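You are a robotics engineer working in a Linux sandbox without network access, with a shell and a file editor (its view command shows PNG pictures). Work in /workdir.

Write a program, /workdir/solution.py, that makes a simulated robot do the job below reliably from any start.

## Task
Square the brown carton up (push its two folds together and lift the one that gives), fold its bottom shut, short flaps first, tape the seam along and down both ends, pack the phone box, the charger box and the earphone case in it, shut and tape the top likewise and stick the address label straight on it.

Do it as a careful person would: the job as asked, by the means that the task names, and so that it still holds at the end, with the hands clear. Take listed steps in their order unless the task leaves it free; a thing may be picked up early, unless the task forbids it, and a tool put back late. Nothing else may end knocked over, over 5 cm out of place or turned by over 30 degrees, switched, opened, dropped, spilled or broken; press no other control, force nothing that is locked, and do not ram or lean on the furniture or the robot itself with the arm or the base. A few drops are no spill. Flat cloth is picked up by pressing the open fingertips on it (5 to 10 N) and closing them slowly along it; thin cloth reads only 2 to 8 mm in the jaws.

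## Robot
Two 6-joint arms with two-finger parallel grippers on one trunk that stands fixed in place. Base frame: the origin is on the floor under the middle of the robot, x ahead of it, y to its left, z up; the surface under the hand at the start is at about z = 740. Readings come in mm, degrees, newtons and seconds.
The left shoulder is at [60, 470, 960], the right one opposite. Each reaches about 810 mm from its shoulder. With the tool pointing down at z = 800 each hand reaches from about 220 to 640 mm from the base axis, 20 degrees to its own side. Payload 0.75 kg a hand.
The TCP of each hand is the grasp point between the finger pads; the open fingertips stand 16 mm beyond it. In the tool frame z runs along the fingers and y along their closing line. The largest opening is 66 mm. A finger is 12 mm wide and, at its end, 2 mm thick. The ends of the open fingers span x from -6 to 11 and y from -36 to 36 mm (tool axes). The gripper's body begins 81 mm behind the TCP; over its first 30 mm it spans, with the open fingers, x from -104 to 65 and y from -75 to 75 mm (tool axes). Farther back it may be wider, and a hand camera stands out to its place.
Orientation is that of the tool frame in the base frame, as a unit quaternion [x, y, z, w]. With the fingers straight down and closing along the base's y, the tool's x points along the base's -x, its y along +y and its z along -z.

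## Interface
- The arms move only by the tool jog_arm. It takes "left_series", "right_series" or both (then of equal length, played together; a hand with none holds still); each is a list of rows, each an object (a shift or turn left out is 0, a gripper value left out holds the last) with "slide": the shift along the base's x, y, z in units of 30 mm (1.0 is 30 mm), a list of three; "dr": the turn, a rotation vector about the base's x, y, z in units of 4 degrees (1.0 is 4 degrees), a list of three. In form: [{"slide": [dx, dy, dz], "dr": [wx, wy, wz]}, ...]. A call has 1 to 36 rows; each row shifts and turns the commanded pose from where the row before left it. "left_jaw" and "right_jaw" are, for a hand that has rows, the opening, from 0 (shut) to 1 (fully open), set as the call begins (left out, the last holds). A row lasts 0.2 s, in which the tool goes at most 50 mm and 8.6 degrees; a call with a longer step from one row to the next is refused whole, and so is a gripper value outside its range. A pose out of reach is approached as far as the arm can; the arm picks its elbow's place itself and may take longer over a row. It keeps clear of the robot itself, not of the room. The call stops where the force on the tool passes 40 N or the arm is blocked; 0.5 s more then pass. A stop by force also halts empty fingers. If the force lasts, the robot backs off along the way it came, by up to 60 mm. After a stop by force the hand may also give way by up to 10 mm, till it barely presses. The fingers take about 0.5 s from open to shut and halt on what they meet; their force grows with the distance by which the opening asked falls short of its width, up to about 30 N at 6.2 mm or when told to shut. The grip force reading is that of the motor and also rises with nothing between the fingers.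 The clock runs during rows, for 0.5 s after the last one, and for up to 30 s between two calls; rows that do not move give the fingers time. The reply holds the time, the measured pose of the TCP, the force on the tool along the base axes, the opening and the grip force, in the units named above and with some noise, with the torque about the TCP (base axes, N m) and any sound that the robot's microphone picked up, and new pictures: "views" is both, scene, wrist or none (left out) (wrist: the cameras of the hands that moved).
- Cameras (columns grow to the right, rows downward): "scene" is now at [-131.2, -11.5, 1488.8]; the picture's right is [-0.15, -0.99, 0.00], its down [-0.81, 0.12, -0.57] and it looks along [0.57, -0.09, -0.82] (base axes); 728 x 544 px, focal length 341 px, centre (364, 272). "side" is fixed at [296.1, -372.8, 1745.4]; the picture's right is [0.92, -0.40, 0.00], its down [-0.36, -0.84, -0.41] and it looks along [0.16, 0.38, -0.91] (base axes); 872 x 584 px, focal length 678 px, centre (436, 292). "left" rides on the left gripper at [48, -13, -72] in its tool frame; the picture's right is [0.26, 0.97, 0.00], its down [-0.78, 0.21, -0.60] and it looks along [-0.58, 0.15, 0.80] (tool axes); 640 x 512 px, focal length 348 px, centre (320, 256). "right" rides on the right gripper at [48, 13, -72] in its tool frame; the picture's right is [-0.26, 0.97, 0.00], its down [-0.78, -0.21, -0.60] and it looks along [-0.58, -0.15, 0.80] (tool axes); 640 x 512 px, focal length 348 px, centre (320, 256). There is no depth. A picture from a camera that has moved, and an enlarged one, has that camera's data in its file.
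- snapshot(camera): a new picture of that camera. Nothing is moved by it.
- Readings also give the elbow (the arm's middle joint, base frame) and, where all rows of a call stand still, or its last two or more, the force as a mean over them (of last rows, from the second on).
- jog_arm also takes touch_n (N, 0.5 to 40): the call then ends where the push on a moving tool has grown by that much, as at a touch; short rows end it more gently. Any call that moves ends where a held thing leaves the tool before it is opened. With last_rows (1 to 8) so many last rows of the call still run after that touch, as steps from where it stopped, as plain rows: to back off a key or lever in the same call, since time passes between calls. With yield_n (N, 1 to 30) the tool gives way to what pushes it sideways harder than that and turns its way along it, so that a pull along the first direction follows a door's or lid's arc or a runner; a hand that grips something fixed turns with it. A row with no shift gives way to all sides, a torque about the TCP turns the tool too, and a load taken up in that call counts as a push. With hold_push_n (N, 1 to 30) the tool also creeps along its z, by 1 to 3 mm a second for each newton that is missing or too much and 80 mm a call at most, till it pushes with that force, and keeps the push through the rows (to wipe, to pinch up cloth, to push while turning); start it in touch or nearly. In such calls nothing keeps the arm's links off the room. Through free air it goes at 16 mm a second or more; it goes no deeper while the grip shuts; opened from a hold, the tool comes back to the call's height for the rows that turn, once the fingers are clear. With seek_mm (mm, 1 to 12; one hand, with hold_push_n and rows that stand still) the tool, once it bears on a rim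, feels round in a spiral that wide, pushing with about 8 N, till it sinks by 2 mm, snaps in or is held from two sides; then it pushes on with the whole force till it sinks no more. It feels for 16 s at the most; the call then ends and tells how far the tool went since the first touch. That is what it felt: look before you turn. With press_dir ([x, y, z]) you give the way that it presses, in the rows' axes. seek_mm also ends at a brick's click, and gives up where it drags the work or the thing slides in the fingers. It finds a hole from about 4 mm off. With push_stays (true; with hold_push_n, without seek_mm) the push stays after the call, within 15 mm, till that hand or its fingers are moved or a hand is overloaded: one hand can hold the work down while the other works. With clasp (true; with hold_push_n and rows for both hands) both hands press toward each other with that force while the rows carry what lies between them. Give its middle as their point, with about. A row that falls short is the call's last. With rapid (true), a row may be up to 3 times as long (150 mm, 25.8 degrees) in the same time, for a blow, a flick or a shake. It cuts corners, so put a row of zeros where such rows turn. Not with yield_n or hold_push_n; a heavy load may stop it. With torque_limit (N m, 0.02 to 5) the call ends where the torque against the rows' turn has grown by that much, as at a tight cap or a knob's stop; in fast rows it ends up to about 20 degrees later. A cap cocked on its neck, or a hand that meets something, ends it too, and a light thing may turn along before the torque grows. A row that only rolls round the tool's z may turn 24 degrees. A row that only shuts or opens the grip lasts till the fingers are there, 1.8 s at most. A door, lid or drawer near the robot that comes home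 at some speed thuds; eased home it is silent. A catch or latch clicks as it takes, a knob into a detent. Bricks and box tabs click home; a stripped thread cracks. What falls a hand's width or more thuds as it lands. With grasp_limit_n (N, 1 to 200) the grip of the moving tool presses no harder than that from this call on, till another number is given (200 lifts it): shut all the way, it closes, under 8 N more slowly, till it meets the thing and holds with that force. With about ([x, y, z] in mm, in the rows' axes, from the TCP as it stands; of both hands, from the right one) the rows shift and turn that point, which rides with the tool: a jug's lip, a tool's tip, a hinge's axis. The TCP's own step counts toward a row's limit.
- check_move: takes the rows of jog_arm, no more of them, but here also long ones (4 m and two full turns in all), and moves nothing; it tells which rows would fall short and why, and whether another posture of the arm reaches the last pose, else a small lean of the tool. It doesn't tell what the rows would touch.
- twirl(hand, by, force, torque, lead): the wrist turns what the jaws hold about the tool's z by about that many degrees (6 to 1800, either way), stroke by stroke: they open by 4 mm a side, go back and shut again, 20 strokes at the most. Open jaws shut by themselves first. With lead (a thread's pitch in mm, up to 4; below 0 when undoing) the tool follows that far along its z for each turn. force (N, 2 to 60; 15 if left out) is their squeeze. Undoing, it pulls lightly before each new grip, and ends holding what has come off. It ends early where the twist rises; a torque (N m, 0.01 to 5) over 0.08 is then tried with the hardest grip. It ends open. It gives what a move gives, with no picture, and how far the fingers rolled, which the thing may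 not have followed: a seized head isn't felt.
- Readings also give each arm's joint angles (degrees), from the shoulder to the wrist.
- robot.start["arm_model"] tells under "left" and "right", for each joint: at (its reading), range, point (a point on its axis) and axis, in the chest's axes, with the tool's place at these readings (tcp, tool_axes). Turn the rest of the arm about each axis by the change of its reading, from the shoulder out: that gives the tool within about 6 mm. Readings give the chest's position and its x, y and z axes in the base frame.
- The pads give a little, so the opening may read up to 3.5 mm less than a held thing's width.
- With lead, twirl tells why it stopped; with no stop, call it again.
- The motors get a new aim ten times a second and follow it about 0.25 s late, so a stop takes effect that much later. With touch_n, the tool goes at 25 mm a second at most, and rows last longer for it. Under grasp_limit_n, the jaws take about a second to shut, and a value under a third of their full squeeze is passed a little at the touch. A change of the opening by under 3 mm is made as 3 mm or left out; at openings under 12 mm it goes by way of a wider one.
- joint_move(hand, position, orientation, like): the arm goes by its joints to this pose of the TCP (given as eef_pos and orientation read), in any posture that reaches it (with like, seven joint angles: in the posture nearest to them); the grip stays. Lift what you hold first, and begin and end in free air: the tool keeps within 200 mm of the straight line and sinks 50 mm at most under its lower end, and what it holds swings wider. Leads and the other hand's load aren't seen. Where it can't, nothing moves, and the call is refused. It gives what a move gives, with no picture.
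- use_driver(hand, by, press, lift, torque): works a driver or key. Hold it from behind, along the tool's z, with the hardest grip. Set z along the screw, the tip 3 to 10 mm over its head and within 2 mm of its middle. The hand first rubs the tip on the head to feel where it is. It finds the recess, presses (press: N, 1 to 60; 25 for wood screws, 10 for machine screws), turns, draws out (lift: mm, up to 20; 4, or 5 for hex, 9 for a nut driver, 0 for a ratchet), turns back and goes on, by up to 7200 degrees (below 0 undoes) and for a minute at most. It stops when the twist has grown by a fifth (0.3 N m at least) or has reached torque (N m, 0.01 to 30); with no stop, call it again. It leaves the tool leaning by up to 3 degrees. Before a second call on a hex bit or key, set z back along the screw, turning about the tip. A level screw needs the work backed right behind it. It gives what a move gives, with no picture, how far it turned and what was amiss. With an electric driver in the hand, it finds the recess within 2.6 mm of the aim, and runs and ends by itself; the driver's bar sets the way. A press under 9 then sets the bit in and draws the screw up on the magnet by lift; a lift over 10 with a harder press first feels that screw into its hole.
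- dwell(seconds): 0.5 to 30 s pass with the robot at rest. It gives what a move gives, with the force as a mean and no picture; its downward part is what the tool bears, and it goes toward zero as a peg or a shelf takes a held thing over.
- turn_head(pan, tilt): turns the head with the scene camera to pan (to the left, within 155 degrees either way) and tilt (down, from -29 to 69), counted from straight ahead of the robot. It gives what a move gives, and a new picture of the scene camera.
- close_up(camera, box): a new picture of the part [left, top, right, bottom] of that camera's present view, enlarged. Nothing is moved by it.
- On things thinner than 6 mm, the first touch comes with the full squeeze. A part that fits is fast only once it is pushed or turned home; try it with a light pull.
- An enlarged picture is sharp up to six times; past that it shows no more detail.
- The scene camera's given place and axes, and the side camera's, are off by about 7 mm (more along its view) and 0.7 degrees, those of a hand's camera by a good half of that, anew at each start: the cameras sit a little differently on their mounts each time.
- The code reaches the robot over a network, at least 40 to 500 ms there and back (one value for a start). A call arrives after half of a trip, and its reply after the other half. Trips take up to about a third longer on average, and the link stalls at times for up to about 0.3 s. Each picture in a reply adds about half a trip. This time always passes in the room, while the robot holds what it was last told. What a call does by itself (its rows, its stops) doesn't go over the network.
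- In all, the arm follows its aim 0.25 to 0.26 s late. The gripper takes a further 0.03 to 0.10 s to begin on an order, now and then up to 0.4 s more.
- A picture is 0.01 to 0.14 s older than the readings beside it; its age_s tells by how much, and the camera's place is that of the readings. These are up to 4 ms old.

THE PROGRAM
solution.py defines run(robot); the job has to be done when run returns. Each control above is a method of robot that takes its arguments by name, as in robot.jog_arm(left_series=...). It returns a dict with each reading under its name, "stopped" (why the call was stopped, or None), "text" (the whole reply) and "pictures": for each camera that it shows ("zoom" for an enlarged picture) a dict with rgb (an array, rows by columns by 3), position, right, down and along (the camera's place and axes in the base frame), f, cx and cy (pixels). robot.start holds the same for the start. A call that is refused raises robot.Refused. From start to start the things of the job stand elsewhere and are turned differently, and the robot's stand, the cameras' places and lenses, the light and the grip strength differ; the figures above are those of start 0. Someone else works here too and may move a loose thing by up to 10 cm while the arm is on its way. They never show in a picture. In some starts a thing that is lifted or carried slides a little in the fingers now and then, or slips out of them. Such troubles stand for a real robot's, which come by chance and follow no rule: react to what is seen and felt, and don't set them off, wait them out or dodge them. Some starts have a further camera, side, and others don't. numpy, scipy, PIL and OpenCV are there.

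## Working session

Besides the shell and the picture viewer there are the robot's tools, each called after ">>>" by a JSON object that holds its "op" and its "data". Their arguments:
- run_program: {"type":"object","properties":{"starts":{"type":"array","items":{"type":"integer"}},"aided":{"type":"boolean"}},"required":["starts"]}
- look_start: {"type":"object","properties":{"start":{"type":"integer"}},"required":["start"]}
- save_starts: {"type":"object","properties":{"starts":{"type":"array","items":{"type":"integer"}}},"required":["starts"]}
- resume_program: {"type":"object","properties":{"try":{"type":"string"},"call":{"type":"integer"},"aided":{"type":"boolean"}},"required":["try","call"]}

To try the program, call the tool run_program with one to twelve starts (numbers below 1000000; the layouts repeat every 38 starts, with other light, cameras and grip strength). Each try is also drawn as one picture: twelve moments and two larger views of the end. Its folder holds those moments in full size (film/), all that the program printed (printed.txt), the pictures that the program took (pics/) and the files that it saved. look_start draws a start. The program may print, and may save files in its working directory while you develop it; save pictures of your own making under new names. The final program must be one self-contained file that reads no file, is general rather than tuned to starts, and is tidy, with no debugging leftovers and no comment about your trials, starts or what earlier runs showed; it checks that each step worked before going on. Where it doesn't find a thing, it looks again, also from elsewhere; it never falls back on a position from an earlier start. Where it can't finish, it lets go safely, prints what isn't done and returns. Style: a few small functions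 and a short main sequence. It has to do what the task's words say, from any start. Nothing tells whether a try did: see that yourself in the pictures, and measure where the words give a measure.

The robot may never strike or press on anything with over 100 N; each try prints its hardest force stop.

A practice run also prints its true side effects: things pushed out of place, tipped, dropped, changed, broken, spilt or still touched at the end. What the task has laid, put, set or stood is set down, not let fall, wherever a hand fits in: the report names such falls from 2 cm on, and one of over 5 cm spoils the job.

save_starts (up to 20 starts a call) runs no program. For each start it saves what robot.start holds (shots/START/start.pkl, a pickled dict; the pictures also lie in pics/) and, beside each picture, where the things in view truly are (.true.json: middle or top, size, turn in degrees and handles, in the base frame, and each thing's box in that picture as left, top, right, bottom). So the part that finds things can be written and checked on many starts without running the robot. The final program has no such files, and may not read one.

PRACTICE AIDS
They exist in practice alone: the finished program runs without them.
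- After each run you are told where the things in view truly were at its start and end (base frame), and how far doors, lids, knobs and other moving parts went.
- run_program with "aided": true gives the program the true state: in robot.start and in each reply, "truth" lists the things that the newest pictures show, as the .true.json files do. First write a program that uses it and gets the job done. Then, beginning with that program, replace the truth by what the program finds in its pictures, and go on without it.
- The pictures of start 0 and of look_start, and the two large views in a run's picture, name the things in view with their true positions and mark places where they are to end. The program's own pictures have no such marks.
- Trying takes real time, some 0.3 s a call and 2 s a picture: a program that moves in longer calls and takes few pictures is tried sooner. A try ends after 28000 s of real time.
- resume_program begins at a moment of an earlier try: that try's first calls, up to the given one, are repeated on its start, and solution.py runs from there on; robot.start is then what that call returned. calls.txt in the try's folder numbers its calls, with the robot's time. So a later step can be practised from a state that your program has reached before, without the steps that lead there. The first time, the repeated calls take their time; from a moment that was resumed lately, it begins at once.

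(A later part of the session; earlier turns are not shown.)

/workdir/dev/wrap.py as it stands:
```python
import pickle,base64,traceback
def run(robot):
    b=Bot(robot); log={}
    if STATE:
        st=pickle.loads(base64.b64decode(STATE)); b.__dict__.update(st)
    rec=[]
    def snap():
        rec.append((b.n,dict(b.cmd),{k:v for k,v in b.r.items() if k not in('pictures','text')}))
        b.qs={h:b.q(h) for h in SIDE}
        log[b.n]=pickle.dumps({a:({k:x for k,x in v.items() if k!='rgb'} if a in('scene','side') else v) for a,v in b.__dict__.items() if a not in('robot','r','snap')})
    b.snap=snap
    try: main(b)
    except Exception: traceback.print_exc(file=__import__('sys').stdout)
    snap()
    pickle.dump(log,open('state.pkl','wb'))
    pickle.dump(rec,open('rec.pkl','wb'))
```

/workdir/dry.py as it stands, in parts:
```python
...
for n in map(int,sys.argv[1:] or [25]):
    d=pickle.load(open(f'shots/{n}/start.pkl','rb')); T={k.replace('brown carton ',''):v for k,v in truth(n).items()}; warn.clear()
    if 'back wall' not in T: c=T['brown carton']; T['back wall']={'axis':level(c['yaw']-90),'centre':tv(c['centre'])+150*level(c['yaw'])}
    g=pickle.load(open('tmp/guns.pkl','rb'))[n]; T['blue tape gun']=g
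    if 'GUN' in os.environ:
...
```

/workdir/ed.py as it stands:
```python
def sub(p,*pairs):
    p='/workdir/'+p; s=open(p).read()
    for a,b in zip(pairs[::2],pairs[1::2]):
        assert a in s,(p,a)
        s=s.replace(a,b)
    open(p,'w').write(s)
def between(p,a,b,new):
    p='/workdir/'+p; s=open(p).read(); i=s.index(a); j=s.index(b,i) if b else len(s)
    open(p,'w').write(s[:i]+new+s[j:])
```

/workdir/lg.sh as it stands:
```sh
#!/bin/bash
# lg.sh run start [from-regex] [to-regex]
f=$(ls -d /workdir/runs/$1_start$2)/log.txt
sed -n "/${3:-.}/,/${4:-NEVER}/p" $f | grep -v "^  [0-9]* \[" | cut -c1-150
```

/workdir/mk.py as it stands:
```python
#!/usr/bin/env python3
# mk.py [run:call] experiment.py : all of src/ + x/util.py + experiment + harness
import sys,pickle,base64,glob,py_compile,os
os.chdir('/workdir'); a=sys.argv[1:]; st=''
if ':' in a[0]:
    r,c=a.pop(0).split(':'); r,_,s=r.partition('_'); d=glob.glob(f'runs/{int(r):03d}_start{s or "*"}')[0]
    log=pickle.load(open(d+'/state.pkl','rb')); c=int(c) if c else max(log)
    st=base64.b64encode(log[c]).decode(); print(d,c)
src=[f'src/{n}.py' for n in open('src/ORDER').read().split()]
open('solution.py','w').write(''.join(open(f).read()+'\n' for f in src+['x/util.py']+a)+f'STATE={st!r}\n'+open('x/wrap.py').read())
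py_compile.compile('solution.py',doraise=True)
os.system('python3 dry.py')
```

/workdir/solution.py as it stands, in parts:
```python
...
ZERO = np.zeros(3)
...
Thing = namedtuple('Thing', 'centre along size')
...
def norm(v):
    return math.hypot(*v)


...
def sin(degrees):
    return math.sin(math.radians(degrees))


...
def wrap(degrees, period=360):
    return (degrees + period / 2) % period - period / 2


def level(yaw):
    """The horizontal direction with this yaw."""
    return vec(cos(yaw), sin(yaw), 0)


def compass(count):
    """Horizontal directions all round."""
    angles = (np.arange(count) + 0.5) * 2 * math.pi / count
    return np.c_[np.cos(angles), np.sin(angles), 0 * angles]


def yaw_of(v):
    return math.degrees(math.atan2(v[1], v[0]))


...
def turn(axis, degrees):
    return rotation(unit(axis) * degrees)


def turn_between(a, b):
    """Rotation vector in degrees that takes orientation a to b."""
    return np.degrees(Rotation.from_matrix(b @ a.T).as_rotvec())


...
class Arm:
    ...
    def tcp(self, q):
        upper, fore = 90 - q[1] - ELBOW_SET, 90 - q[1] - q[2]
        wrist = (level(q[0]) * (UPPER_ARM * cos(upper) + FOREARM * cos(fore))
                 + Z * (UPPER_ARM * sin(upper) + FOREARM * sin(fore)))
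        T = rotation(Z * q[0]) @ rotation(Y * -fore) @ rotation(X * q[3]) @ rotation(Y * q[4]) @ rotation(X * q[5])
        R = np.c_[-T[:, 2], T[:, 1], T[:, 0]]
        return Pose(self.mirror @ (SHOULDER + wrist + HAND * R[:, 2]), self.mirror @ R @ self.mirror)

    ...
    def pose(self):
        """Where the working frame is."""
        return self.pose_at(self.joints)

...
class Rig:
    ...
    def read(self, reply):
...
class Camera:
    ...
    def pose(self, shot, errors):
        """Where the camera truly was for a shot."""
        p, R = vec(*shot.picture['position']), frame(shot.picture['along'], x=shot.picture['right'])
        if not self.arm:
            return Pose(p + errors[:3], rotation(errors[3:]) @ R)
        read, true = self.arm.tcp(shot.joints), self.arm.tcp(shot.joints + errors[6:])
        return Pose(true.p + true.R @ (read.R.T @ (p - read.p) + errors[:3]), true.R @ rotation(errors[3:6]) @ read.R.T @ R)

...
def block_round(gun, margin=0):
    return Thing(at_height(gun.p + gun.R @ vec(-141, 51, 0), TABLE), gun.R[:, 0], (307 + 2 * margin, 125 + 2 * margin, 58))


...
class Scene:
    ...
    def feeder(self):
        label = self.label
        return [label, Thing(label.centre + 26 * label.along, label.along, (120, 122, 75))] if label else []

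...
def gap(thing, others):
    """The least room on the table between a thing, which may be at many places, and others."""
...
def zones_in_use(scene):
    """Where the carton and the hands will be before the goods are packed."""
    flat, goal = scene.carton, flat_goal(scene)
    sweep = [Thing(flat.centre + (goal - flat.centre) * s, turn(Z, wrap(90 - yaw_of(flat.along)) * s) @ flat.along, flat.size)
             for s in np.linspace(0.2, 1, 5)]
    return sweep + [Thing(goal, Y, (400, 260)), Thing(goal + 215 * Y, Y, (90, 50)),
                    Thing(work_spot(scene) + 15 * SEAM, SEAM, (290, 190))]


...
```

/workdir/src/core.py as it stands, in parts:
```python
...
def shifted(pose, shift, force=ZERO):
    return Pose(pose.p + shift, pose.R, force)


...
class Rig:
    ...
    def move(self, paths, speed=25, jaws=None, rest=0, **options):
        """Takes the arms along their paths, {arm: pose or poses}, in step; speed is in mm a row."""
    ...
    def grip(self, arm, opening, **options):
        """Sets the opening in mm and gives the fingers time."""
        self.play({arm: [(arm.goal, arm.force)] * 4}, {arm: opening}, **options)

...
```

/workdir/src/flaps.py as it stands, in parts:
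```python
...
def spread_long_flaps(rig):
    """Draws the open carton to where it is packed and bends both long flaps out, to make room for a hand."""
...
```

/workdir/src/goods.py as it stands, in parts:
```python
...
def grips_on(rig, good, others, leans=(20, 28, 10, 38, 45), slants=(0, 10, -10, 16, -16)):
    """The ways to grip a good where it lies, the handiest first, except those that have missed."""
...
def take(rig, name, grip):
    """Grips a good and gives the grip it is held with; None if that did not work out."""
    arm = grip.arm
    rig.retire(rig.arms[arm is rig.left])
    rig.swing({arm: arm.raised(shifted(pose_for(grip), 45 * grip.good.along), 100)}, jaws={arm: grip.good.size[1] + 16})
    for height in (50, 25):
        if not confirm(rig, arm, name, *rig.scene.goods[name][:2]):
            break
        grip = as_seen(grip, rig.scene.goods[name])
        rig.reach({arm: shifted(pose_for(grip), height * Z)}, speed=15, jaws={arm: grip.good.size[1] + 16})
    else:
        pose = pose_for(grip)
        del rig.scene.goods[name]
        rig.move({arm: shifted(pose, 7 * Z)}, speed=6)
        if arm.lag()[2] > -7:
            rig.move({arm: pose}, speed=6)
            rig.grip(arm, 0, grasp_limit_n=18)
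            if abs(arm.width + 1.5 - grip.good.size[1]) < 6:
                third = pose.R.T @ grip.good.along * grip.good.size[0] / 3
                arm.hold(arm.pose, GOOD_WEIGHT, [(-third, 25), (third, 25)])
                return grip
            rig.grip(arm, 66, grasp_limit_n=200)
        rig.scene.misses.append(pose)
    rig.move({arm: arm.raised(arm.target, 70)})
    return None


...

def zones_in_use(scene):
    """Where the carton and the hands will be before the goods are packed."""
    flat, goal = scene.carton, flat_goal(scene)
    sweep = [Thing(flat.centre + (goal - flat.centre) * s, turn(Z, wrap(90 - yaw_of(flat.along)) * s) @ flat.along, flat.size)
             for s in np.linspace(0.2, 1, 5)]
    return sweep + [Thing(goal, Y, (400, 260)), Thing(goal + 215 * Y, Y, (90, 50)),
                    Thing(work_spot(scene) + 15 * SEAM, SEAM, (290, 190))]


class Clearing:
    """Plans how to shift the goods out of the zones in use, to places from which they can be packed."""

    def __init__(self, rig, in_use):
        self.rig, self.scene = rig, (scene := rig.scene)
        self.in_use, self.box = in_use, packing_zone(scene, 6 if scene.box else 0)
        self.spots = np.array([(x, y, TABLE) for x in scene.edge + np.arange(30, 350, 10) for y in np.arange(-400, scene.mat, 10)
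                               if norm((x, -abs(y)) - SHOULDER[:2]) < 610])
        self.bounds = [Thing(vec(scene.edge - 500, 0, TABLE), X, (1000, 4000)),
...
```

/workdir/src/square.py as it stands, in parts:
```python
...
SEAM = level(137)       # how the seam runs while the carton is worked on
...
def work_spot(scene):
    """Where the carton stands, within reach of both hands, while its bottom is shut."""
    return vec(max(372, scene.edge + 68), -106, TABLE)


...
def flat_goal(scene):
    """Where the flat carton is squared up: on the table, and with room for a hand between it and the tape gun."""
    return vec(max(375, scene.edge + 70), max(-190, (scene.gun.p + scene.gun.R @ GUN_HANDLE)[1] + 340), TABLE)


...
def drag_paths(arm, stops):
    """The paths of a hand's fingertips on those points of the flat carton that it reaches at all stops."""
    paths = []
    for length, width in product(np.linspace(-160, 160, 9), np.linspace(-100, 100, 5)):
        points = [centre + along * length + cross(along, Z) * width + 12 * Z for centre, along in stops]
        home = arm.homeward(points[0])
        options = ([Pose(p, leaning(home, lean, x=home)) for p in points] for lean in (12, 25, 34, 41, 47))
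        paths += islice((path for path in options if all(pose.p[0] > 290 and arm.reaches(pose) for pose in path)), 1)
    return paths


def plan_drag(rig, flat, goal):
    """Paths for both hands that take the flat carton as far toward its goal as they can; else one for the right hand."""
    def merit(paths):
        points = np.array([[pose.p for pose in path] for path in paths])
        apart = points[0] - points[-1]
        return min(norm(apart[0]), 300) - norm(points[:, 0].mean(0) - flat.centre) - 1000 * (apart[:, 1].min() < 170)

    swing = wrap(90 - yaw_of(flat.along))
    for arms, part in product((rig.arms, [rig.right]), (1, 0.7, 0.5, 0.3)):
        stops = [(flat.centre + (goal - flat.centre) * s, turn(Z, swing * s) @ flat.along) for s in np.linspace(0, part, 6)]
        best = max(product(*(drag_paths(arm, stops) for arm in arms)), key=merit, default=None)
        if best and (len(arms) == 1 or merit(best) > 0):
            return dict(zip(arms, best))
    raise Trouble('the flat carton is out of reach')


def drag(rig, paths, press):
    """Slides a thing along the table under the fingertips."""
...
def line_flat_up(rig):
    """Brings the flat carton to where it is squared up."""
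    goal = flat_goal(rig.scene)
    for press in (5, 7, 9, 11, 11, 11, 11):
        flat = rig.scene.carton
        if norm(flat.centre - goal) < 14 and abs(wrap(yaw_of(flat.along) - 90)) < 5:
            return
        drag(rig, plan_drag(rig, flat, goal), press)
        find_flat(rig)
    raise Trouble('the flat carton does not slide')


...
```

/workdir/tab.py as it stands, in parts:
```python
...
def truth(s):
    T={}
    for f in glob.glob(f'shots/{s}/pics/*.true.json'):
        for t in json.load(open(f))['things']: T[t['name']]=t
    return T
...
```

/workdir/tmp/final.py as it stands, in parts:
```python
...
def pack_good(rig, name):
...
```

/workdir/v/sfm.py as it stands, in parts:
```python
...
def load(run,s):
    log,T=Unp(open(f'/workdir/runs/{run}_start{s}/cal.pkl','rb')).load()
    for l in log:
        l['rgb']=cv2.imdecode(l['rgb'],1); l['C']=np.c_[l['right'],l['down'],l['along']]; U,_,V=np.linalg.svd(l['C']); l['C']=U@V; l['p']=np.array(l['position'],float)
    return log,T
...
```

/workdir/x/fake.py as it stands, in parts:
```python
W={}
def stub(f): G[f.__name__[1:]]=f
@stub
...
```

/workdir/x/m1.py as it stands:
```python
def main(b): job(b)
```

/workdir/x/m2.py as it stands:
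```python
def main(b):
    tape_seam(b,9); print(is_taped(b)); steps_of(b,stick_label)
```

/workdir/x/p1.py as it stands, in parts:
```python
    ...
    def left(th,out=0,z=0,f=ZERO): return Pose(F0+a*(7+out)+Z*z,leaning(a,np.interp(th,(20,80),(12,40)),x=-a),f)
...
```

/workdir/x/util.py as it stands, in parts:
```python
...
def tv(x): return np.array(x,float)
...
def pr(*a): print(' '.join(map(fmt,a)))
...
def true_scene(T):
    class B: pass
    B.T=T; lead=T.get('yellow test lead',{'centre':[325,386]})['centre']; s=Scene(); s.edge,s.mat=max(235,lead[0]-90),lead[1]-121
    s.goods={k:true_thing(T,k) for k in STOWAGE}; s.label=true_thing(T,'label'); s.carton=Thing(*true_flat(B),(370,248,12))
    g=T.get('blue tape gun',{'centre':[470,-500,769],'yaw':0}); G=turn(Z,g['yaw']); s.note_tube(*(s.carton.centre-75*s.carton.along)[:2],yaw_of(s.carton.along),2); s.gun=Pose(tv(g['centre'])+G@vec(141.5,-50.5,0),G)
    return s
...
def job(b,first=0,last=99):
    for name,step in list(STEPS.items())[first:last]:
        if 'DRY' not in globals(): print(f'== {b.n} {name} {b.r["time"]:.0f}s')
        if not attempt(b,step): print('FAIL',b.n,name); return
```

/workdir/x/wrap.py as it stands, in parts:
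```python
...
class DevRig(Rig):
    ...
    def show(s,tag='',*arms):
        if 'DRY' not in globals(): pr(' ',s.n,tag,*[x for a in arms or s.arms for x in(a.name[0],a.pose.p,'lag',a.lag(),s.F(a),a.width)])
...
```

```bash
cd /workdir; cp -r src src_141; cp solution.py tmp/solution_141.py; cat ed.py; cat > tmp/e.py <<'E'
from ed import *
sub('src/square.py','''def plan_drag(rig, flat, goal):
    """Paths for both hands that take the flat carton as far toward its goal as they can; else one for the right hand."""
    def merit(paths):
        points = np.array([[pose.p for pose in path] for path in paths])
        apart = points[0] - points[-1]
        return min(norm(apart[0]), 300) - norm(points[:, 0].mean(0) - flat.centre) - 1000 * (apart[:, 1].min() < 170)

    swing = wrap(90 - yaw_of(flat.along))
    for arms, part in product((rig.arms, [rig.right]), (1, 0.7, 0.5, 0.3)):
        stops = [(flat.centre + (goal - flat.centre) * s, turn(Z, swing * s) @ flat.along) for s in np.linspace(0, part, 6)]
        best = max(product(*(drag_paths(arm, stops) for arm in arms)), key=merit, default=None)
''','''def flat_route(scene):
    """The flat carton step by step on the way to its goal, which bends round the label feeder and the tape gun."""
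    def route(bend):
        return [Thing(flat.centre + (goal - flat.centre) * s + bend * sin(180 * s), turn(Z, swing * s) @ flat.along, flat.size)
                for s in np.linspace(0, 1, 11)]

    def merit(bend):
        stops = route(bend)[1:]
        rooms = [min(gap(stop, [scene.feeder[1], block_round(scene.gun)]), stop.centre[0] - scene.edge - 45, 20) for stop in stops]
        return min(rooms) + np.mean(rooms) - norm(bend) / 12

    flat, goal = scene.carton, flat_goal(scene)
    swing = wrap(90 - yaw_of(flat.along))
    return route(max([ZERO, *np.vstack([compass(12) * far for far in (12, 25, 40, 60)])], key=merit))


def plan_drag(rig, route):
    """Paths for both hands that take the flat carton as far along its route as they can; else one for the right hand."""
    def merit(paths):
        points = np.array([[pose.p for pose in path] for path in paths])
        apart = points[0] - points[-1]
        return min(norm(apart[0]), 300) - norm(points[:, 0].mean(0) - route[0].centre) - 1000 * (apart[:, 1].min() < 170)

    for arms, stops in product((rig.arms, [rig.right]), (route[::2], route[:8], route[:6], route[:4])):
        best = max(product(*(drag_paths(arm, stops) for arm in arms)), key=merit, default=None)
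''')
sub('src/square.py','for centre, along in stops]\n        home','for centre, along, _ in stops]\n        home')
sub('src/square.py','drag(rig, plan_drag(rig, flat, goal), press)','drag(rig, plan_drag(rig, flat_route(rig.scene)), press)')
sub('src/goods.py','''    flat, goal = scene.carton, flat_goal(scene)
    sweep = [Thing(flat.centre + (goal - flat.centre) * s, turn(Z, wrap(90 - yaw_of(flat.along)) * s) @ flat.along, flat.size)
             for s in np.linspace(0.2, 1, 5)]
    return sweep + [Thing(goal, Y, (400, 260)), Thing(goal + 215 * Y, Y, (90, 50)),
                    Thing(work_spot(scene) + 15 * SEAM, SEAM, (290, 190))]
''','''    goal = flat_goal(scene)
    return flat_route(scene)[2::2] + [Thing(goal, Y, (400, 260)), Thing(goal + 215 * Y, Y, (90, 50)),
                                      Thing(work_spot(scene) + 15 * SEAM, SEAM, (290, 190))]
''')
E
PYTHONPATH=. python3 tmp/e.py; ./mk.py x/m1.py
cat > tmp/route.py <<'E'
import sys,pickle,os
os.chdir('/workdir'); sys.path.insert(0,'.'); from tab import truth
G={'__name__':'sol','DRY':True}; exec(compile(open('solution.py').read(),'solution.py','exec'),G); globals().update({k:v for k,v in G.items() if k[0]!='_'})
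for n in range(38):
    T={k.replace('brown carton ',''):v for k,v in truth(n).items()}
    if 'back wall' not in T: c=T['brown carton']; T['back wall']={'axis':level(c['yaw']-90),'centre':tv(c['centre'])+150*level(c['yaw'])}
    T['blue tape gun']=pickle.load(open('tmp/guns.pkl','rb'))[n]
    s=true_scene(T); r=flat_route(s); g=flat_goal(s); f=s.carton
    bend=r[5].centre-(f.centre+g)/2
    st=[x._replace(centre=x.centre-bend*sin(18*i)) for i,x in enumerate(r)]
    fe=lambda R:[gap(x,[s.feeder[1]]) for x in R]; gu=lambda R:[gap(x,[block_round(s.gun)]) for x in R]
    if min(fe(st)+gu(st))<25 or norm(bend)>1: print(n,'bend',bend[:2],'feeder %.0f %.0f %.0f -> %.0f'%(fe(st)[0],min(fe(st)[1:]),fe(st)[-1],min(fe(r)[1:])),'gun %.0f %.0f %.0f -> %.0f'%(gu(st)[0],min(gu(st)[1:]),gu(st)[-1],min(gu(r)[1:])), 'edge %.0f %.0f'%(f.centre[0]-s.edge,min(x.centre[0] for x in r)-s.edge))
E
python3 tmp/route.py
```

```text
def sub(p,*pairs):
    p='/workdir/'+p; s=open(p).read()
    for a,b in zip(pairs[::2],pairs[1::2]):
        assert a in s,(p,a)
        s=s.replace(a,b)
    open(p,'w').write(s)
def between(p,a,b,new):
    p='/workdir/'+p; s=open(p).read(); i=s.index(a); j=s.index(b,i) if b else len(s)
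    open(p,'w').write(s[:i]+new+s[j:])
dry 25 ok 395 (l views_of 41/95/15)
0 bend [-10.4  38.6] feeder 141 108 123 -> 91 gun 7 7 51 -> 20 edge 202 140
1 bend [-15.5  58. ] feeder 137 99 99 -> 99 gun -59 -47 60 -> -29 edge 164 135
2 bend [-10.4  38.6] feeder 167 105 105 -> 105 gun 1 9 73 -> 21 edge 137 128
4 bend [0. 0.] feeder 49 46 87 -> 46 gun 17 21 55 -> 21 edge 206 140
6 bend [-15.5  58. ] feeder 137 55 55 -> 55 gun -13 -4 58 -> 15 edge 114 109
8 bend [-58.  -15.5] feeder 38 -16 25 -> 14 gun 18 28 125 -> 21 edge 235 85
13 bend [0. 0.] feeder 208 141 141 -> 141 gun 15 21 76 -> 21 edge 141 140
15 bend [-11.6   3.1] feeder 21 15 58 -> 22 gun 52 27 69 -> 29 edge 175 140
16 bend [-15.5  58. ] feeder 77 73 73 -> 73 gun -17 -13 33 -> 5 edge 202 140
17 bend [-11.6   3.1] feeder 40 10 13 -> 13 gun 74 83 148 -> 83 edge 122 118
20 bend [0. 0.] feeder 11 20 102 -> 20 gun 115 109 109 -> 109 edge 177 90
21 bend [-6.5 24.1] feeder 81 76 77 -> 77 gun 5 12 70 -> 19 edge 210 140
22 bend [0. 0.] feeder 54 22 52 -> 22 gun 44 53 129 -> 53 edge 195 140
23 bend [0. 0.] feeder 69 4 4 -> 4 gun 1 8 72 -> 8 edge 194 140
27 bend [-15.5  58. ] feeder 147 104 104 -> 67 gun -35 -30 17 -> -12 edge 180 139
32 bend [-10.4  38.6] feeder 20 22 45 -> 21 gun -2 8 40 -> 20 edge 233 140
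34 bend [0. 0.] feeder 54 22 52 -> 22 gun 77 86 161 -> 86 edge 195 140
35 bend [17.7 17.7] feeder 64 70 138 -> 63 gun 9 15 91 -> 21 edge 250 90
36 bend [-15.5  58. ] feeder 59 61 80 -> 25 gun -8 -6 19 -> 12 edge 202 140
```

```bash
cd /workdir; cat > tmp/e.py <<'E'
from ed import *
between('src/square.py','def flat_route(scene):','def plan_drag(','''def flat_route(scene):
    """The flat carton step by step on the way to its goal, which bends toward the robot to get round the label feeder."""
    def route(bend):
        return [Thing(flat.centre + (goal - flat.centre) * s - bend * sin(180 * s) * X, turn(Z, swing * s) @ flat.along, flat.size)
                for s in np.linspace(0, 1, 11)]

    def room(stops):
        return sum(min(gap(stop, scene.feeder[1:]), stop.centre[0] - scene.edge - 40, 18) for stop in stops)

    flat, goal = scene.carton, flat_goal(scene)
    swing = wrap(90 - yaw_of(flat.along))
    return route(max(range(0, 76, 15), key=lambda bend: room(route(bend)) - bend / 5))


''')
E
PYTHONPATH=. python3 tmp/e.py; ./mk.py x/m1.py; python3 tmp/route.py | grep -v "bend \[-\?0. -\?0.\]"
```

```text
dry 25 ok 395 (l views_of 41/95/15)
8 bend [-75.   0.] feeder 38 -16 25 -> 12 gun 18 28 125 -> 25 edge 235 73
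15 bend [-15.   0.] feeder 21 15 58 -> 24 gun 52 27 69 -> 26 edge 175 138
17 bend [-15.   0.] feeder 40 10 13 -> 13 gun 74 83 148 -> 82 edge 122 115
```

```bash
cd /workdir; cat > tmp/e.py <<'E'
from ed import *
sub('src/goods.py','''        rig.move({arm: shifted(pose, 7 * Z)}, speed=6)
''','''        rig.move({arm: shifted(pose, 7 * Z)}, speed=6); rig.show(f'down {grip.lean} {grip.slant}',arm)
''','''            rig.grip(arm, 0, grasp_limit_n=18)
''','''            rig.grip(arm, 0, grasp_limit_n=18); rig.show('shut',arm)
''')
E
PYTHONPATH=. python3 tmp/e.py; echo "def main(b): job(b,0,5)" > x/m2.py; ./mk.py x/m2.py
```

```text
dry 25 ok 177
```

>>> {"op": "run_program", "data": {"starts": [84], "aided": true}}

```text
start 84: the program ran to its end; ended at 912 s after 362 calls; force stops 0; side effects: none; picture: runs/142_start84/film.png
truly, at the start (base frame, mm): brown carton middle [512.0, -218.0, 742.0], turned -83.0 degrees; phone box middle [405.0, -26.0, 757.0], turned -9.0 degrees; brown carton inside top [470.0, -223.0, 818.0], turned -83.0 degrees; charger box middle [395.0, 119.0, 757.0], turned 35.0 degrees; earphone case middle [499.0, 131.0, 752.0], turned 18.0 degrees; address label middle [558.0, 1.0, 815.0], turned -78.0 degrees; brown carton left bottom flap middle [426.0, -193.0, 748.0], turned to 0.0 degrees (shut 90.0, open 0.0); brown carton front bottom flap middle [426.0, -228.0, 742.0], turned to 0.0 degrees (shut 90.0, open 0.0); brown carton back bottom flap middle [443.0, -377.0, 751.0], turned to 0.0 degrees (shut 90.0, open 0.0); brown carton left wall middle [507.0, -183.0, 748.0], turned to 2.0 degrees (shut 90.0, open 0.0); brown carton back wall middle [529.0, -367.0, 751.0], turned to 178.0 degrees (shut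 90.0, open 0.0); brown carton left top flap middle [589.0, -173.0, 748.0], turned to 0.0 degrees (shut 90.0, open 0.0); yellow test lead middle [375.0, 286.0, 743.0]; brown carton front top flap middle [597.0, -208.0, 742.0], turned to 0.0 degrees (shut 90.0, open 0.0); brown carton back top flap middle [615.0, -357.0, 751.0], turned to 0.0 degrees (shut 90.0, open 0.0); label feeder middle [583.0, 6.0, 777.0], turned -78.0 degrees
truly, at the end (base frame, mm): brown carton middle [302.0, -81.0, 790.0], turned 68.0 degrees; phone box middle [482.0, 103.0, 757.0], turned -134.0 degrees; brown carton inside top [374.0, -109.0, 748.0], turned 68.0 degrees; charger box middle [322.0, 130.0, 757.0], turned 0.0 degrees; earphone case middle [395.0, 151.0, 752.0], turned -87.0 degrees; address label middle [558.0, 1.0, 815.0], turned -78.0 degrees; yellow banana plug middle [353.0, 433.0, 746.0], turned 0.0 degrees; yellow banana plug middle [397.0, 433.0, 746.0], turned 0.0 degrees; brown carton left top flap middle [333.0, -210.0, 872.0], turned to 0.2 degrees (shut 90.0, open 0.0); blue tape gun middle [488.0, -584.0, 769.0], turned -3.0 degrees; white usb plug middle [458.0, 431.0, 744.0], turned 0.0 degrees; white usb plug middle [502.0, 431.0, 744.0], turned 0.0 degrees; yellow test lead middle [375.0, 286.0, 743.0]; brown carton left wall middle [333.0, -210.0, 790.0], turned to 87.4 degrees (shut 90.0, open 0.0)
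truly, parts that move: brown carton left bottom flap turns from 90 (shut) to 0 (open) degrees: 0 at the start, -0.9 to 150.8 on the way, 91.5 at the end; brown carton front bottom flap turns from 90 (shut) to 0 (open) degrees: 0 at the start, -6.7 to 90.4 on the way, 90.3 at the end; brown carton back bottom flap turns from 90 (shut) to 0 (open) degrees: 0 at the start, -24.9 to 90.5 on the way, 90.4 at the end; brown carton left wall turns from 90 (shut) to 0 (open) degrees: 2 at the start, 2 to 133.9 on the way, 87.4 at the end; brown carton back wall turns from 90 (shut) to 0 (open) degrees: 178 at the start, 46.1 to 178 on the way, 92.6 at the end; brown carton left top flap turns from 90 (shut) to 0 (open) degrees: 0 at the start, 0 to 0.2 on the way, 0.2 at the end; brown carton front top flap turns from 90 (shut) to 0 (open) degrees: 0 at the start, -1.6 to 2.7 on the way, -0.3 at the end; brown carton back top flap turns from 90 (shut) to 0 (open) degrees: 0 at the start, -0.8 to 3.5 on the way, 1.1 at the end
  360 free [302 -81 790] 68 90 l [0 -2 2] [1 0 -5] 44 r [0 2 2] [1 1 -6] 44
362 box [375 -108] 69 2 [0 0 0 0] 39 e [0 -1] 1 th 87 [-1 0 0 -1]
```

```bash
cd /workdir; cat > x/m3.py <<'E'
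def main(b):
    pack_good(b,'phone box')
E
./mk.py 142:362 x/m3.py 2>&1 | tail -2; ./lg.sh 142 84 | head -40; grep -n "down\|shut " runs/142_start84/log.txt | head
```

```text
dry 25 ok 403 (l views_of 41/95/15)
runs/142_start84 362
== 0 calibrate the arms 0s
== 49 find the things 94s
gauge [0 -1 0]
57 flat [520 -296] 97 40 e [0 -2] 0
== 57 square the carton up 104s
59 confirm char l True [1 0 0] 61
62 confirm char l True [1 0 0] 56
  65 down 20 0 l [397 120 761] lag [-1 -2 2] [0 0 4] 66
  67 shut l [397 120 754] lag [-1 -2 2] [2 -3 5] 48
79 confirm earp l True [1 -2 2] 37
84 confirm earp l True [2 -4 -2] 47
  89 down 20 0 l [501 127 755] lag [0 0 0] [3 -1 4] 64
  91 shut l [499 127 745] lag [3 -1 3] [0 1 4] 45
105 confirm phon l True [1 0 0] 54
110 confirm phon l True [3 0 0] 48
  114 down 20 0 l [409 -25 763] lag [0 -2 0] [1 1 3] 66
  116 shut l [408 -26 754] lag [0 -2 2] [-3 6 4] 57
137 flat [387 -192] 119 44 e [-1 -1] -1
147 flat [381 -193] 90 39 e [0 0] 0
171 tube [384 -220] 92 86 39 true 86
186 box [385 -117] 136 -9 [-1 -5 0 0] 44 e [0 -1] 0 th 81 [-1 2 0 0]
== 186 shut and tape its bottom 445s
  193 bent [57 -9 0 0] th 82 [373 -103] 136 2 r [0 3 -4] 5
198 box [370 -106] 138 -9 [27 -7 -1 0] 38 e [-2 0] 0 th 81 [0 2 -1 0]
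  203 bent [28 -9 54 -7] th 82 [375 -102] 136 3 r [1 2 -3] 10
208 box [382 -102] 134 -6 [27 -8 25 -2] 45 e [-2 -1] 0 th 84 [-1 2 -1 0]
  214 level [96 -10 93 -1] th 88 [384 -99] 137 l [-1 1 2] 17 r [4 -2 2] 8
  220 deep [156 -10 149 -2] th 87 [388 -97] 138 l [5 4 -6] 6 r [-2 2 -9] 13
224 box [386 -98] 137 -1 [97 -8 91 -2] 40 e [-1 -1] -1 th 89 [1 2 0 0]
  230 level [98 -10 94 -1] th 88 [388 -99] 138 l [-2 3 3] 19 r [3 0 3] 5
  235 deep [155 -10 150 -2] th 86 [388 -95] 138 l [3 6 -3] 7 r [-3 4 -9] 14
239 box [386 -96] 137 -2 [103 -8 101 -2] 37 e [-1 -1] -1 th 87 [1 1 0 0]
  244 bent [98 -10 97 47] th 87 [376 -106] 137 2 l [4 4 -4] 13
249 box [376 -105] 138 -2 [97 -10 92 22] 38 e [0 -1] 0 th 87 [1 -1 1 0]
  255 bent [96 47 92 22] th 88 [371 -106] 136 3 l [2 -3 -2] 6
260 box [370 -107] 137 -3 [96 21 92 22] 40 e [-1 -1] 0 th 87 [1 -1 0 0]
  265 before [96 22 92 22] th 87 [371 -106] 137 l [0 -1 -3] 11 r [0 0 0] 4
  266 90 [95 90 92 90] th 87 [381 -101] 134 l [3 -1 -3] 17 r [0 5 -3] 11
  267 pressed [95 90 92 90] th 87 [381 -101] 134 l [3 -1 -4] 23 r [1 4 -3] 18
269 box [380 -101] 134 -3 [87 89 87 90] 48 e [-1 -1] 0 th 87 [-9 -2 -5 0]
8:  65 down 20 0 l [397 120 761] lag [-1 -2 2] [0 0 4] 66
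9:  67 shut l [397 120 754] lag [-1 -2 2] [2 -3 5] 48
12:  89 down 20 0 l [501 127 755] lag [0 0 0] [3 -1 4] 64
13:  91 shut l [499 127 745] lag [3 -1 3] [0 1 4] 45
16:  114 down 20 0 l [409 -25 763] lag [0 -2 0] [1 1 3] 66
17:  116 shut l [408 -26 754] lag [0 -2 2] [-3 6 4] 57
22:== 186 shut and tape its bottom 445s
82:  359 down [304 -81 790] 68 90 l [-8 1 -7] [-7 15 9] 45 r [-1 3 -1] [-6 -10 7] 45
```

>>> {"op": "resume_program", "data": {"try": "142_start84", "call": 362, "aided": true}}

```text
start 84: the program ran to its end; ended at 1041 s after 68 calls; force stops 0; side effects: none; picture: runs/143_start84/film.png
truly, at the start (base frame, mm): brown carton middle [512.0, -218.0, 742.0], turned -83.0 degrees; phone box middle [405.0, -26.0, 757.0], turned -9.0 degrees; brown carton inside top [470.0, -223.0, 818.0], turned -83.0 degrees; charger box middle [395.0, 119.0, 757.0], turned 35.0 degrees; earphone case middle [499.0, 131.0, 752.0], turned 18.0 degrees; address label middle [558.0, 1.0, 815.0], turned -78.0 degrees; brown carton left bottom flap middle [426.0, -193.0, 748.0], turned to 0.0 degrees (shut 90.0, open 0.0); brown carton front bottom flap middle [426.0, -228.0, 742.0], turned to 0.0 degrees (shut 90.0, open 0.0); brown carton back bottom flap middle [443.0, -377.0, 751.0], turned to 0.0 degrees (shut 90.0, open 0.0); brown carton left wall middle [507.0, -183.0, 748.0], turned to 2.0 degrees (shut 90.0, open 0.0); brown carton back wall middle [529.0, -367.0, 751.0], turned to 178.0 degrees (shut 90.0, open 0.0); brown carton left top flap middle [589.0, -173.0, 748.0], turned to 0.0 degrees (shut 90.0, open 0.0); yellow test lead middle [375.0, 286.0, 743.0]; brown carton front top flap middle [597.0, -208.0, 742.0],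 turned to 0.0 degrees (shut 90.0, open 0.0); brown carton back top flap middle [615.0, -357.0, 751.0], turned to 0.0 degrees (shut 90.0, open 0.0); label feeder middle [583.0, 6.0, 777.0], turned -78.0 degrees
truly, at the end (base frame, mm): brown carton middle [324.0, -135.0, 790.0], turned 135.0 degrees; phone box middle [414.0, -74.0, 764.0], turned -46.0 degrees; brown carton inside top [378.0, -80.0, 748.0], turned 135.0 degrees; charger box middle [322.0, 130.0, 757.0], turned 0.0 degrees; earphone case middle [395.0, 151.0, 752.0], turned -87.0 degrees; address label middle [558.0, 1.0, 815.0], turned -78.0 degrees; yellow banana plug middle [353.0, 433.0, 746.0], turned 0.0 degrees; yellow banana plug middle [397.0, 433.0, 746.0], turned 0.0 degrees; blue tape gun middle [488.0, -584.0, 769.0], turned -3.0 degrees; white usb plug middle [458.0, 431.0, 744.0], turned 0.0 degrees; white usb plug middle [502.0, 431.0, 744.0], turned 0.0 degrees; brown carton front top flap middle [310.0, -148.0, 871.0], turned to -30.5 degrees (shut 90.0, open 0.0); yellow test lead middle [375.0, 286.0, 743.0]; brown carton left top flap middle [455.0, -157.0, 872.0], turned to 0.2 degrees (shut 90.0, open 0.0)
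truly, parts that move: brown carton left bottom flap turns from 90 (shut) to 0 (open) degrees: 0 at the start, -0.9 to 150.8 on the way, 89.9 at the end; brown carton front bottom flap turns from 90 (shut) to 0 (open) degrees: 0 at the start, -6.7 to 90.4 on the way, 90.2 at the end; brown carton back bottom flap turns from 90 (shut) to 0 (open) degrees: 0 at the start, -24.9 to 90.5 on the way, 90.2 at the end; brown carton left wall turns from 90 (shut) to 0 (open) degrees: 2 at the start, 2 to 133.9 on the way, 87.4 at the end; brown carton back wall turns from 90 (shut) to 0 (open) degrees: 178 at the start, 46.1 to 178 on the way, 92.6 at the end; brown carton left top flap turns from 90 (shut) to 0 (open) degrees: 0 at the start, 0 to 0.2 on the way, 0.2 at the end; brown carton front top flap turns from 90 (shut) to 0 (open) degrees: 0 at the start, -62.5 to 8.8 on the way, -30.5 at the end; brown carton back top flap turns from 90 (shut) to 0 (open) degrees: 0 at the start, -61.6 to 3.5 on the way, -29.6 at the end
  372 drawn [0 1 0 1] th 87 [371 -86] 137 r [-1 0 -2] 13
376 box [371 -86] 137 3 [1 -1 0 -1] 41 e [0 0] 0 th 87 [1 -1 0 -2]
  386 drawn [0 0 0 1] th 87 [373 -86] 137 r [3 2 -2] 12
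  396 drawn [0 0 0 0] th 87 [373 -86] 137 l [0 1 -1] 7 r [3 2 -2] 12
  397 bent [0 -62 0 -62] th 87 [374 -83] 136 l [3 5 -2] 11 r [0 2 -1] 10
402 box [373 -82] 136 2 [-1 -31 0 -31] 54 e [0 -1] 0 th 87 [-1 -1 0 -2]
404 confirm phon l True [0 -1 -1] 46
409 confirm phon l True [-1 -2 -1] 44
  414 down 20 0 l [481 99 765] lag [1 0 -2] [1 -1 3] 66
  416 shut l [480 100 754] lag [1 0 2] [-12 8 2] 57
419 box [373 -82] 136 2 [-1 -31 0 -32] 53 e [0 -1] 0 th 87 [-1 -1 0 -2]
  424 0 phone [-11 10 875] tilt 9 box [1 1] [0 -30 0 -30] lag [-1 0 2] 57
  425 in phone [-24 31 777] tilt 16 box [1 1] [0 -30 0 -30] lag [2 1 -6] 57
  427 out phone [-24 30 764] tilt 0 box [0 4] [0 -30 0 -30] lag [2 0 5] 66
429 box [375 -79] 135 2 [-1 -31 0 -32] 49 e [-1 0] 0 th 87 [-1 -1 0 -2]
  430 inside phone box scene 94
```

```bash
cd /workdir; cp -r src src_143; cp src_141/square.py src/square.py; python3 - <<'E'
s=open('/workdir/src/goods.py').read(); o=open('/workdir/src_141/goods.py').read()
a=s.index('def zones_in_use');b=s.index('class Clearing'); c=o.index('def zones_in_use');d=o.index('class Clearing')
open('/workdir/src/goods.py','w').write(s[:a]+o[c:d]+s[b:])
E
cat > x/m2.py <<'E'
def main(b):
    job(b,0,5)
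    if 'DRY' in globals(): return
    spread_long_flaps(b); s=b.scene; name='phone box'
    others = [good for other, good in s.goods.items() if other != name] + s.feeder + [s.carton]
    g=next(grips_on(b, s.goods[name], others, (28, 20, 38, 24, 33)))
    pr('take',take(b,name,g) is not None, b.left.leads)
E
./mk.py x/m2.py; rm -r src; mv src_143 src
```

```text
dry 25 ok 177
```

>>> {"op": "run_program", "data": {"starts": [84], "aided": true}}

```text
start 84: the program ran to its end; ended at 460 s after 206 calls; force stops 4, the hardest at 40 N; side effects: none; picture: runs/144_start84/film.png
truly, at the start (base frame, mm): brown carton middle [512.0, -218.0, 742.0], turned -83.0 degrees; phone box middle [405.0, -26.0, 757.0], turned -9.0 degrees; brown carton inside top [470.0, -223.0, 818.0], turned -83.0 degrees; charger box middle [395.0, 119.0, 757.0], turned 35.0 degrees; earphone case middle [499.0, 131.0, 752.0], turned 18.0 degrees; address label middle [558.0, 1.0, 815.0], turned -78.0 degrees; brown carton left bottom flap middle [426.0, -193.0, 748.0], turned to 0.0 degrees (shut 90.0, open 0.0); brown carton front bottom flap middle [426.0, -228.0, 742.0], turned to 0.0 degrees (shut 90.0, open 0.0); brown carton back bottom flap middle [443.0, -377.0, 751.0], turned to 0.0 degrees (shut 90.0, open 0.0); brown carton left wall middle [507.0, -183.0, 748.0], turned to 2.0 degrees (shut 90.0, open 0.0); brown carton back wall middle [529.0, -367.0, 751.0], turned to 178.0 degrees (shut 90.0, open 0.0); brown carton left top flap middle [589.0, -173.0, 748.0], turned to 0.0 degrees (shut 90.0, open 0.0); yellow test lead middle [375.0, 286.0, 743.0]; brown carton front top flap middle [597.0, -208.0, 742.0], turned to 0.0 degrees (shut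 90.0, open 0.0); brown carton back top flap middle [615.0, -357.0, 751.0], turned to 0.0 degrees (shut 90.0, open 0.0); label feeder middle [583.0, 6.0, 777.0], turned -78.0 degrees
truly, at the end (base frame, mm): brown carton middle [416.0, -143.0, 742.0], turned -102.0 degrees; phone box middle [515.0, 122.0, 757.0], turned -9.0 degrees; brown carton inside top [375.0, -134.0, 819.0], turned -102.0 degrees; charger box middle [325.0, 131.0, 757.0], turned 0.0 degrees; earphone case middle [396.0, 153.0, 752.0], turned -92.0 degrees; address label middle [557.0, 4.0, 815.0], turned -80.0 degrees; yellow banana plug middle [353.0, 433.0, 746.0], turned 0.0 degrees; yellow banana plug middle [397.0, 433.0, 746.0], turned 0.0 degrees; blue tape gun middle [489.0, -585.0, 769.0], turned -5.0 degrees; white usb plug middle [458.0, 431.0, 744.0], turned 0.0 degrees; brown carton right bottom flap middle [299.0, -308.0, 744.0], turned to 0.0 degrees (shut 90.0, open 0.0); brown carton right wall middle [379.0, -324.0, 744.0], turned to 2.0 degrees (shut 90.0, open 0.0); brown carton back bottom flap middle [302.0, -272.0, 751.0], turned to 0.0 degrees (shut 90.0, open 0.0); brown carton back wall middle [386.0, -290.0, 751.0], turned to 178.0 degrees (shut 90.0, open 0.0); white usb plug middle [502.0, 431.0, 744.0], turned 0.0 degrees; brown carton right top flap middle [460.0, -340.0, 744.0], turned to 0.1 degrees (shut 90.0, open 0.0)
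truly, parts that move: brown carton left bottom flap turns from 90 (shut) to 0 (open) degrees: 0 at the start, 0 to 0.6 on the way, 0.5 at the end; brown carton front bottom flap turns from 90 (shut) to 0 (open) degrees: 0 at the start, -0.2 to 0 on the way, -0.1 at the end; brown carton back bottom flap turns from 90 (shut) to 0 (open) degrees: 0 at the start, 0 to 0 on the way, 0 at the end; brown carton left wall turns from 90 (shut) to 0 (open) degrees: 2 at the start, 2 to 2 on the way, 2 at the end; brown carton back wall turns from 90 (shut) to 0 (open) degrees: 178 at the start, 178 to 178 on the way, 178 at the end; brown carton left top flap turns from 90 (shut) to 0 (open) degrees: 0 at the start, -0.2 to 0.4 on the way, 0.3 at the end; brown carton front top flap turns from 90 (shut) to 0 (open) degrees: 0 at the start, -0.1 to 0.1 on the way, 0 at the end; brown carton back top flap turns from 90 (shut) to 0 (open) degrees: 0 at the start, 0 to 0.4 on the way, 0.3 at the end
STOP 143 stopped in row 8 (right hand): the force on the tool passed its limit at 40 N (the readings are from after the
RETRY 143 stopped in row 8 (right hand): the force on the tool passed  move:337 < drag:1238 < line_flat_up:1319 < square_up:1331
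STOP 159 stopped in row 10 (right hand): the force on the tool passed its limit at 40 N (the readings are from after th
RETRY 159 stopped in row 10 (right hand): the force on the tool passed move:337 < drag:1238 < line_flat_up:1319 < square_up:1331
STOP 185 stopped in row 7 (right hand): the force on the tool passed its limit at 40 N (the readings are from after the
RETRY 185 stopped in row 7 (right hand): the force on the tool passed  move:337 < drag:1238 < line_flat_up:1319 < square_up:1331
STOP 201 stopped in row 9 (right hand): the force on the tool passed its limit at 40 N (the readings are from after the
RETRY 201 stopped in row 9 (right hand): the force on the tool passed  move:337 < drag:1238 < line_flat_up:1319 < square_up:1331
FAIL 206 square the carton up
FAIL 206 AttributeError("'NoneType' object has no attribute '_replace'") moved_to:1619 < spread_long_flaps:1828
FAIL 206 AttributeError("'NoneType' object has no attribute '_replace'") moved_to:1619 < spread_long_flaps:1828
  206 end l [285 516 1071] lag [-5 4 -11] [7 1 4] 30 r [281 -522 1063] lag [-1 2 -3] [2 0 -3] 30
```

```bash
cd /workdir; cat > tmp/rec.py <<'E'
import sys,pickle,os,io,types
os.chdir('/workdir'); sys.path.insert(0,'.')
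G={'__name__':'sol','DRY':True}; exec(compile(open('solution.py').read(),'solution.py','exec'),G); globals().update({k:v for k,v in G.items() if k[0]!='_'})
d=sys.argv[1]
rec=Unp(open(d+'/rec.pkl','rb')).load()
log=pickle.load(open(d+'/state.pkl','rb')); st=Unp(io.BytesIO(log[max(log)])).load(); arms=st['arms']
for n,R in rec:
    if int(sys.argv[2])<=n<=int(sys.argv[3]):
        out=[]
        for a,(goal,j,aim,f,way,leads) in zip(arms,R):
            m=a.tcp(j-a.offsets); out+=[a.name[0],m.p,'m-aim',m.p-aim.p,turn_between(aim.R,m.R),'F',round(norm(f))]
        pr(n,*out)
E
python3 tmp/rec.py runs/144_start84 134 206 | awk 'NR==1||1' | cut -c1-150 | grep -E "^(13[4-9]|14[0-9]|15[5-9]|16[0-4]|18[2-9]|190|19[8-9]|20)"
```

```text
134 l [276 520 1084] m-aim [-2 0 0] [0 1 0] F 0 r [374 -187 869] m-aim [-5 -3 -20] [-2 1 0] F 0
135 l [276 520 1084] m-aim [-2 0 0] [0 1 0] F 0 r [281 -522 1077] m-aim [4 1 -8] [0 0 0] F 0
136 l [276 520 1084] m-aim [-2 0 0] [0 1 0] F 0 r [281 -522 1077] m-aim [4 1 -8] [0 0 0] F 0
137 l [383 -46 865] m-aim [-5 6 -9] [1 1 -1] F 0 r [412 -384 867] m-aim [-3 1 -6] [0 0 0] F 0
138 l [385 -46 778] m-aim [-3 8 -7] [1 1 0] F 0 r [414 -383 777] m-aim [-1 0 -7] [0 0 0] F 0
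139 l [387 -48 774] m-aim [-3 7 -10] [1 1 0] F 0 r [413 -381 778] m-aim [-5 0 -15] [0 1 0] F 0
140 l [388 -44 774] m-aim [-3 9 -27] [2 2 -1] F 0 r [413 -381 779] m-aim [-6 1 -15] [0 1 0] F 0
141 l [388 -46 778] m-aim [-5 12 -31] [3 2 -1] F 0 r [413 -381 779] m-aim [-6 1 -15] [0 1 0] F 0
142 l [385 -44 764] m-aim [1 0 9] [-1 0 0] F 7 r [412 -383 769] m-aim [3 1 1] [0 -1 0] F 7
143 l [359 -31 774] m-aim [41 -2 1] [0 0 1] F 7 r [417 -383 766] m-aim [-7 -38 -5] [-1 1 -1] F 7
144 l [364 -36 782] m-aim [1 3 -9] [1 1 0] F 0 r [416 -383 766] m-aim [-1 0 0] [0 0 0] F 0
145 l [363 -33 920] m-aim [5 -1 -20] [2 1 0] F 0 r [416 -383 766] m-aim [-1 0 0] [0 0 0] F 0
146 l [363 -34 922] m-aim [5 -2 -19] [2 1 0] F 0 r [414 -385 770] m-aim [-6 -2 -8] [0 2 0] F 0
147 l [363 -34 924] m-aim [5 -2 -17] [1 1 0] F 0 r [407 -390 910] m-aim [-4 0 -8] [0 1 0] F 0
148 l [285 520 1094] m-aim [8 -2 8] [0 -1 0] F 0 r [279 -527 1084] m-aim [1 -2 -5] [0 1 0] F 0
149 l [285 520 1094] m-aim [8 -2 8] [0 -1 0] F 0 r [279 -527 1084] m-aim [1 -2 -5] [0 1 0] F 0
155 l [395 -55 790] m-aim [0 0 -14] [1 1 0] F 0 r [410 -383 777] m-aim [-5 -5 0] [0 0 0] F 0
156 l [391 -46 778] m-aim [0 2 -17] [1 1 0] F 0 r [418 -380 789] m-aim [-7 -6 -9] [0 2 0] F 0
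157 l [388 -44 777] m-aim [1 1 -18] [1 1 0] F 0 r [413 -381 779] m-aim [0 -4 2] [0 0 0] F 0
158 l [388 -43 764] m-aim [6 -6 14] [-2 -1 0] F 5 r [412 -381 770] m-aim [3 -3 10] [0 -1 0] F 5
159 l [347 -24 774] m-aim [31 -1 5] [-1 -1 1] F 5 r [414 -379 766] m-aim [-3 -37 5] [-1 1 -2] F 5
160 l [346 -21 772] m-aim [2 0 -7] [0 0 0] F 0 r [415 -379 766] m-aim [0 0 0] [0 0 0] F 0
161 l [337 -6 899] m-aim [2 2 -17] [2 1 0] F 0 r [415 -379 766] m-aim [0 0 0] [0 0 0] F 0
162 l [337 -6 899] m-aim [2 2 -17] [2 1 0] F 0 r [417 -380 767] m-aim [-3 -3 -2] [0 0 0] F 0
163 l [338 -7 900] m-aim [2 1 -15] [1 1 0] F 0 r [409 -381 898] m-aim [-1 -1 -7] [0 1 0] F 0
164 l [281 513 1083] m-aim [10 -5 7] [0 -1 0] F 0 r [281 -524 1082] m-aim [1 2 0] [0 0 0] F 0
182 l [386 -45 778] m-aim [-2 4 -21] [2 1 0] F 0 r [419 -383 780] m-aim [-1 0 1] [0 0 0] F 0
183 l [385 -45 779] m-aim [1 2 -16] [1 1 0] F 0 r [413 -384 777] m-aim [3 0 3] [0 0 0] F 0
184 l [385 -41 765] m-aim [8 -5 16] [-2 -1 0] F 7 r [410 -385 768] m-aim [5 0 12] [0 -1 0] F 7
185 l [363 -27 774] m-aim [48 -8 8] [-1 -1 1] F 7 r [413 -384 766] m-aim [-6 -37 6] [-1 0 -1] F 7
186 l [363 -28 773] m-aim [0 0 -10] [0 0 0] F 0 r [413 -384 766] m-aim [0 0 0] [0 0 0] F 0
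187 l [358 -18 903] m-aim [3 0 -17] [1 1 0] F 0 r [413 -384 766] m-aim [0 0 0] [0 0 0] F 0
188 l [358 -18 904] m-aim [3 0 -17] [1 1 0] F 0 r [414 -389 766] m-aim [0 -4 -1] [0 0 -1] F 0
189 l [358 -18 906] m-aim [3 0 -15] [1 1 0] F 0 r [404 -394 895] m-aim [-4 -1 -7] [0 1 0] F 0
190 l [278 514 1084] m-aim [5 -7 8] [0 -1 0] F 0 r [284 -525 1078] m-aim [1 0 -3] [0 0 0] F 0
198 l [382 -44 774] m-aim [3 -1 1] [0 0 0] F 0 r [416 -380 780] m-aim [-7 -3 -7] [0 1 0] F 0
199 l [381 -42 772] m-aim [3 1 -1] [0 0 0] F 0 r [415 -381 777] m-aim [-1 -2 1] [0 0 0] F 0
200 l [383 -44 766] m-aim [6 -2 14] [-1 -1 0] F 5 r [415 -381 768] m-aim [4 -1 9] [0 -1 0] F 5
201 l [348 -30 774] m-aim [31 -2 0] [0 0 1] F 5 r [418 -379 766] m-aim [-3 -37 5] [-1 1 -2] F 5
202 l [349 -28 771] m-aim [1 3 -11] [1 1 0] F 0 r [419 -379 766] m-aim [0 0 0] [0 0 0] F 0
203 l [344 -15 899] m-aim [3 -1 -18] [1 1 0] F 0 r [418 -379 766] m-aim [0 0 0] [0 0 0] F 0
204 l [344 -15 899] m-aim [3 -1 -18] [1 1 0] F 0 r [419 -385 766] m-aim [-2 -7 -2] [0 1 -1] F 0
205 l [344 -15 901] m-aim [3 -1 -16] [1 1 0] F 0 r [412 -389 895] m-aim [-4 -2 -9] [0 1 0] F 0
206 l [284 517 1087] m-aim [11 -4 7] [0 -1 0] F 0 r [284 -526 1078] m-aim [-1 2 -3] [0 0 0] F 0
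```

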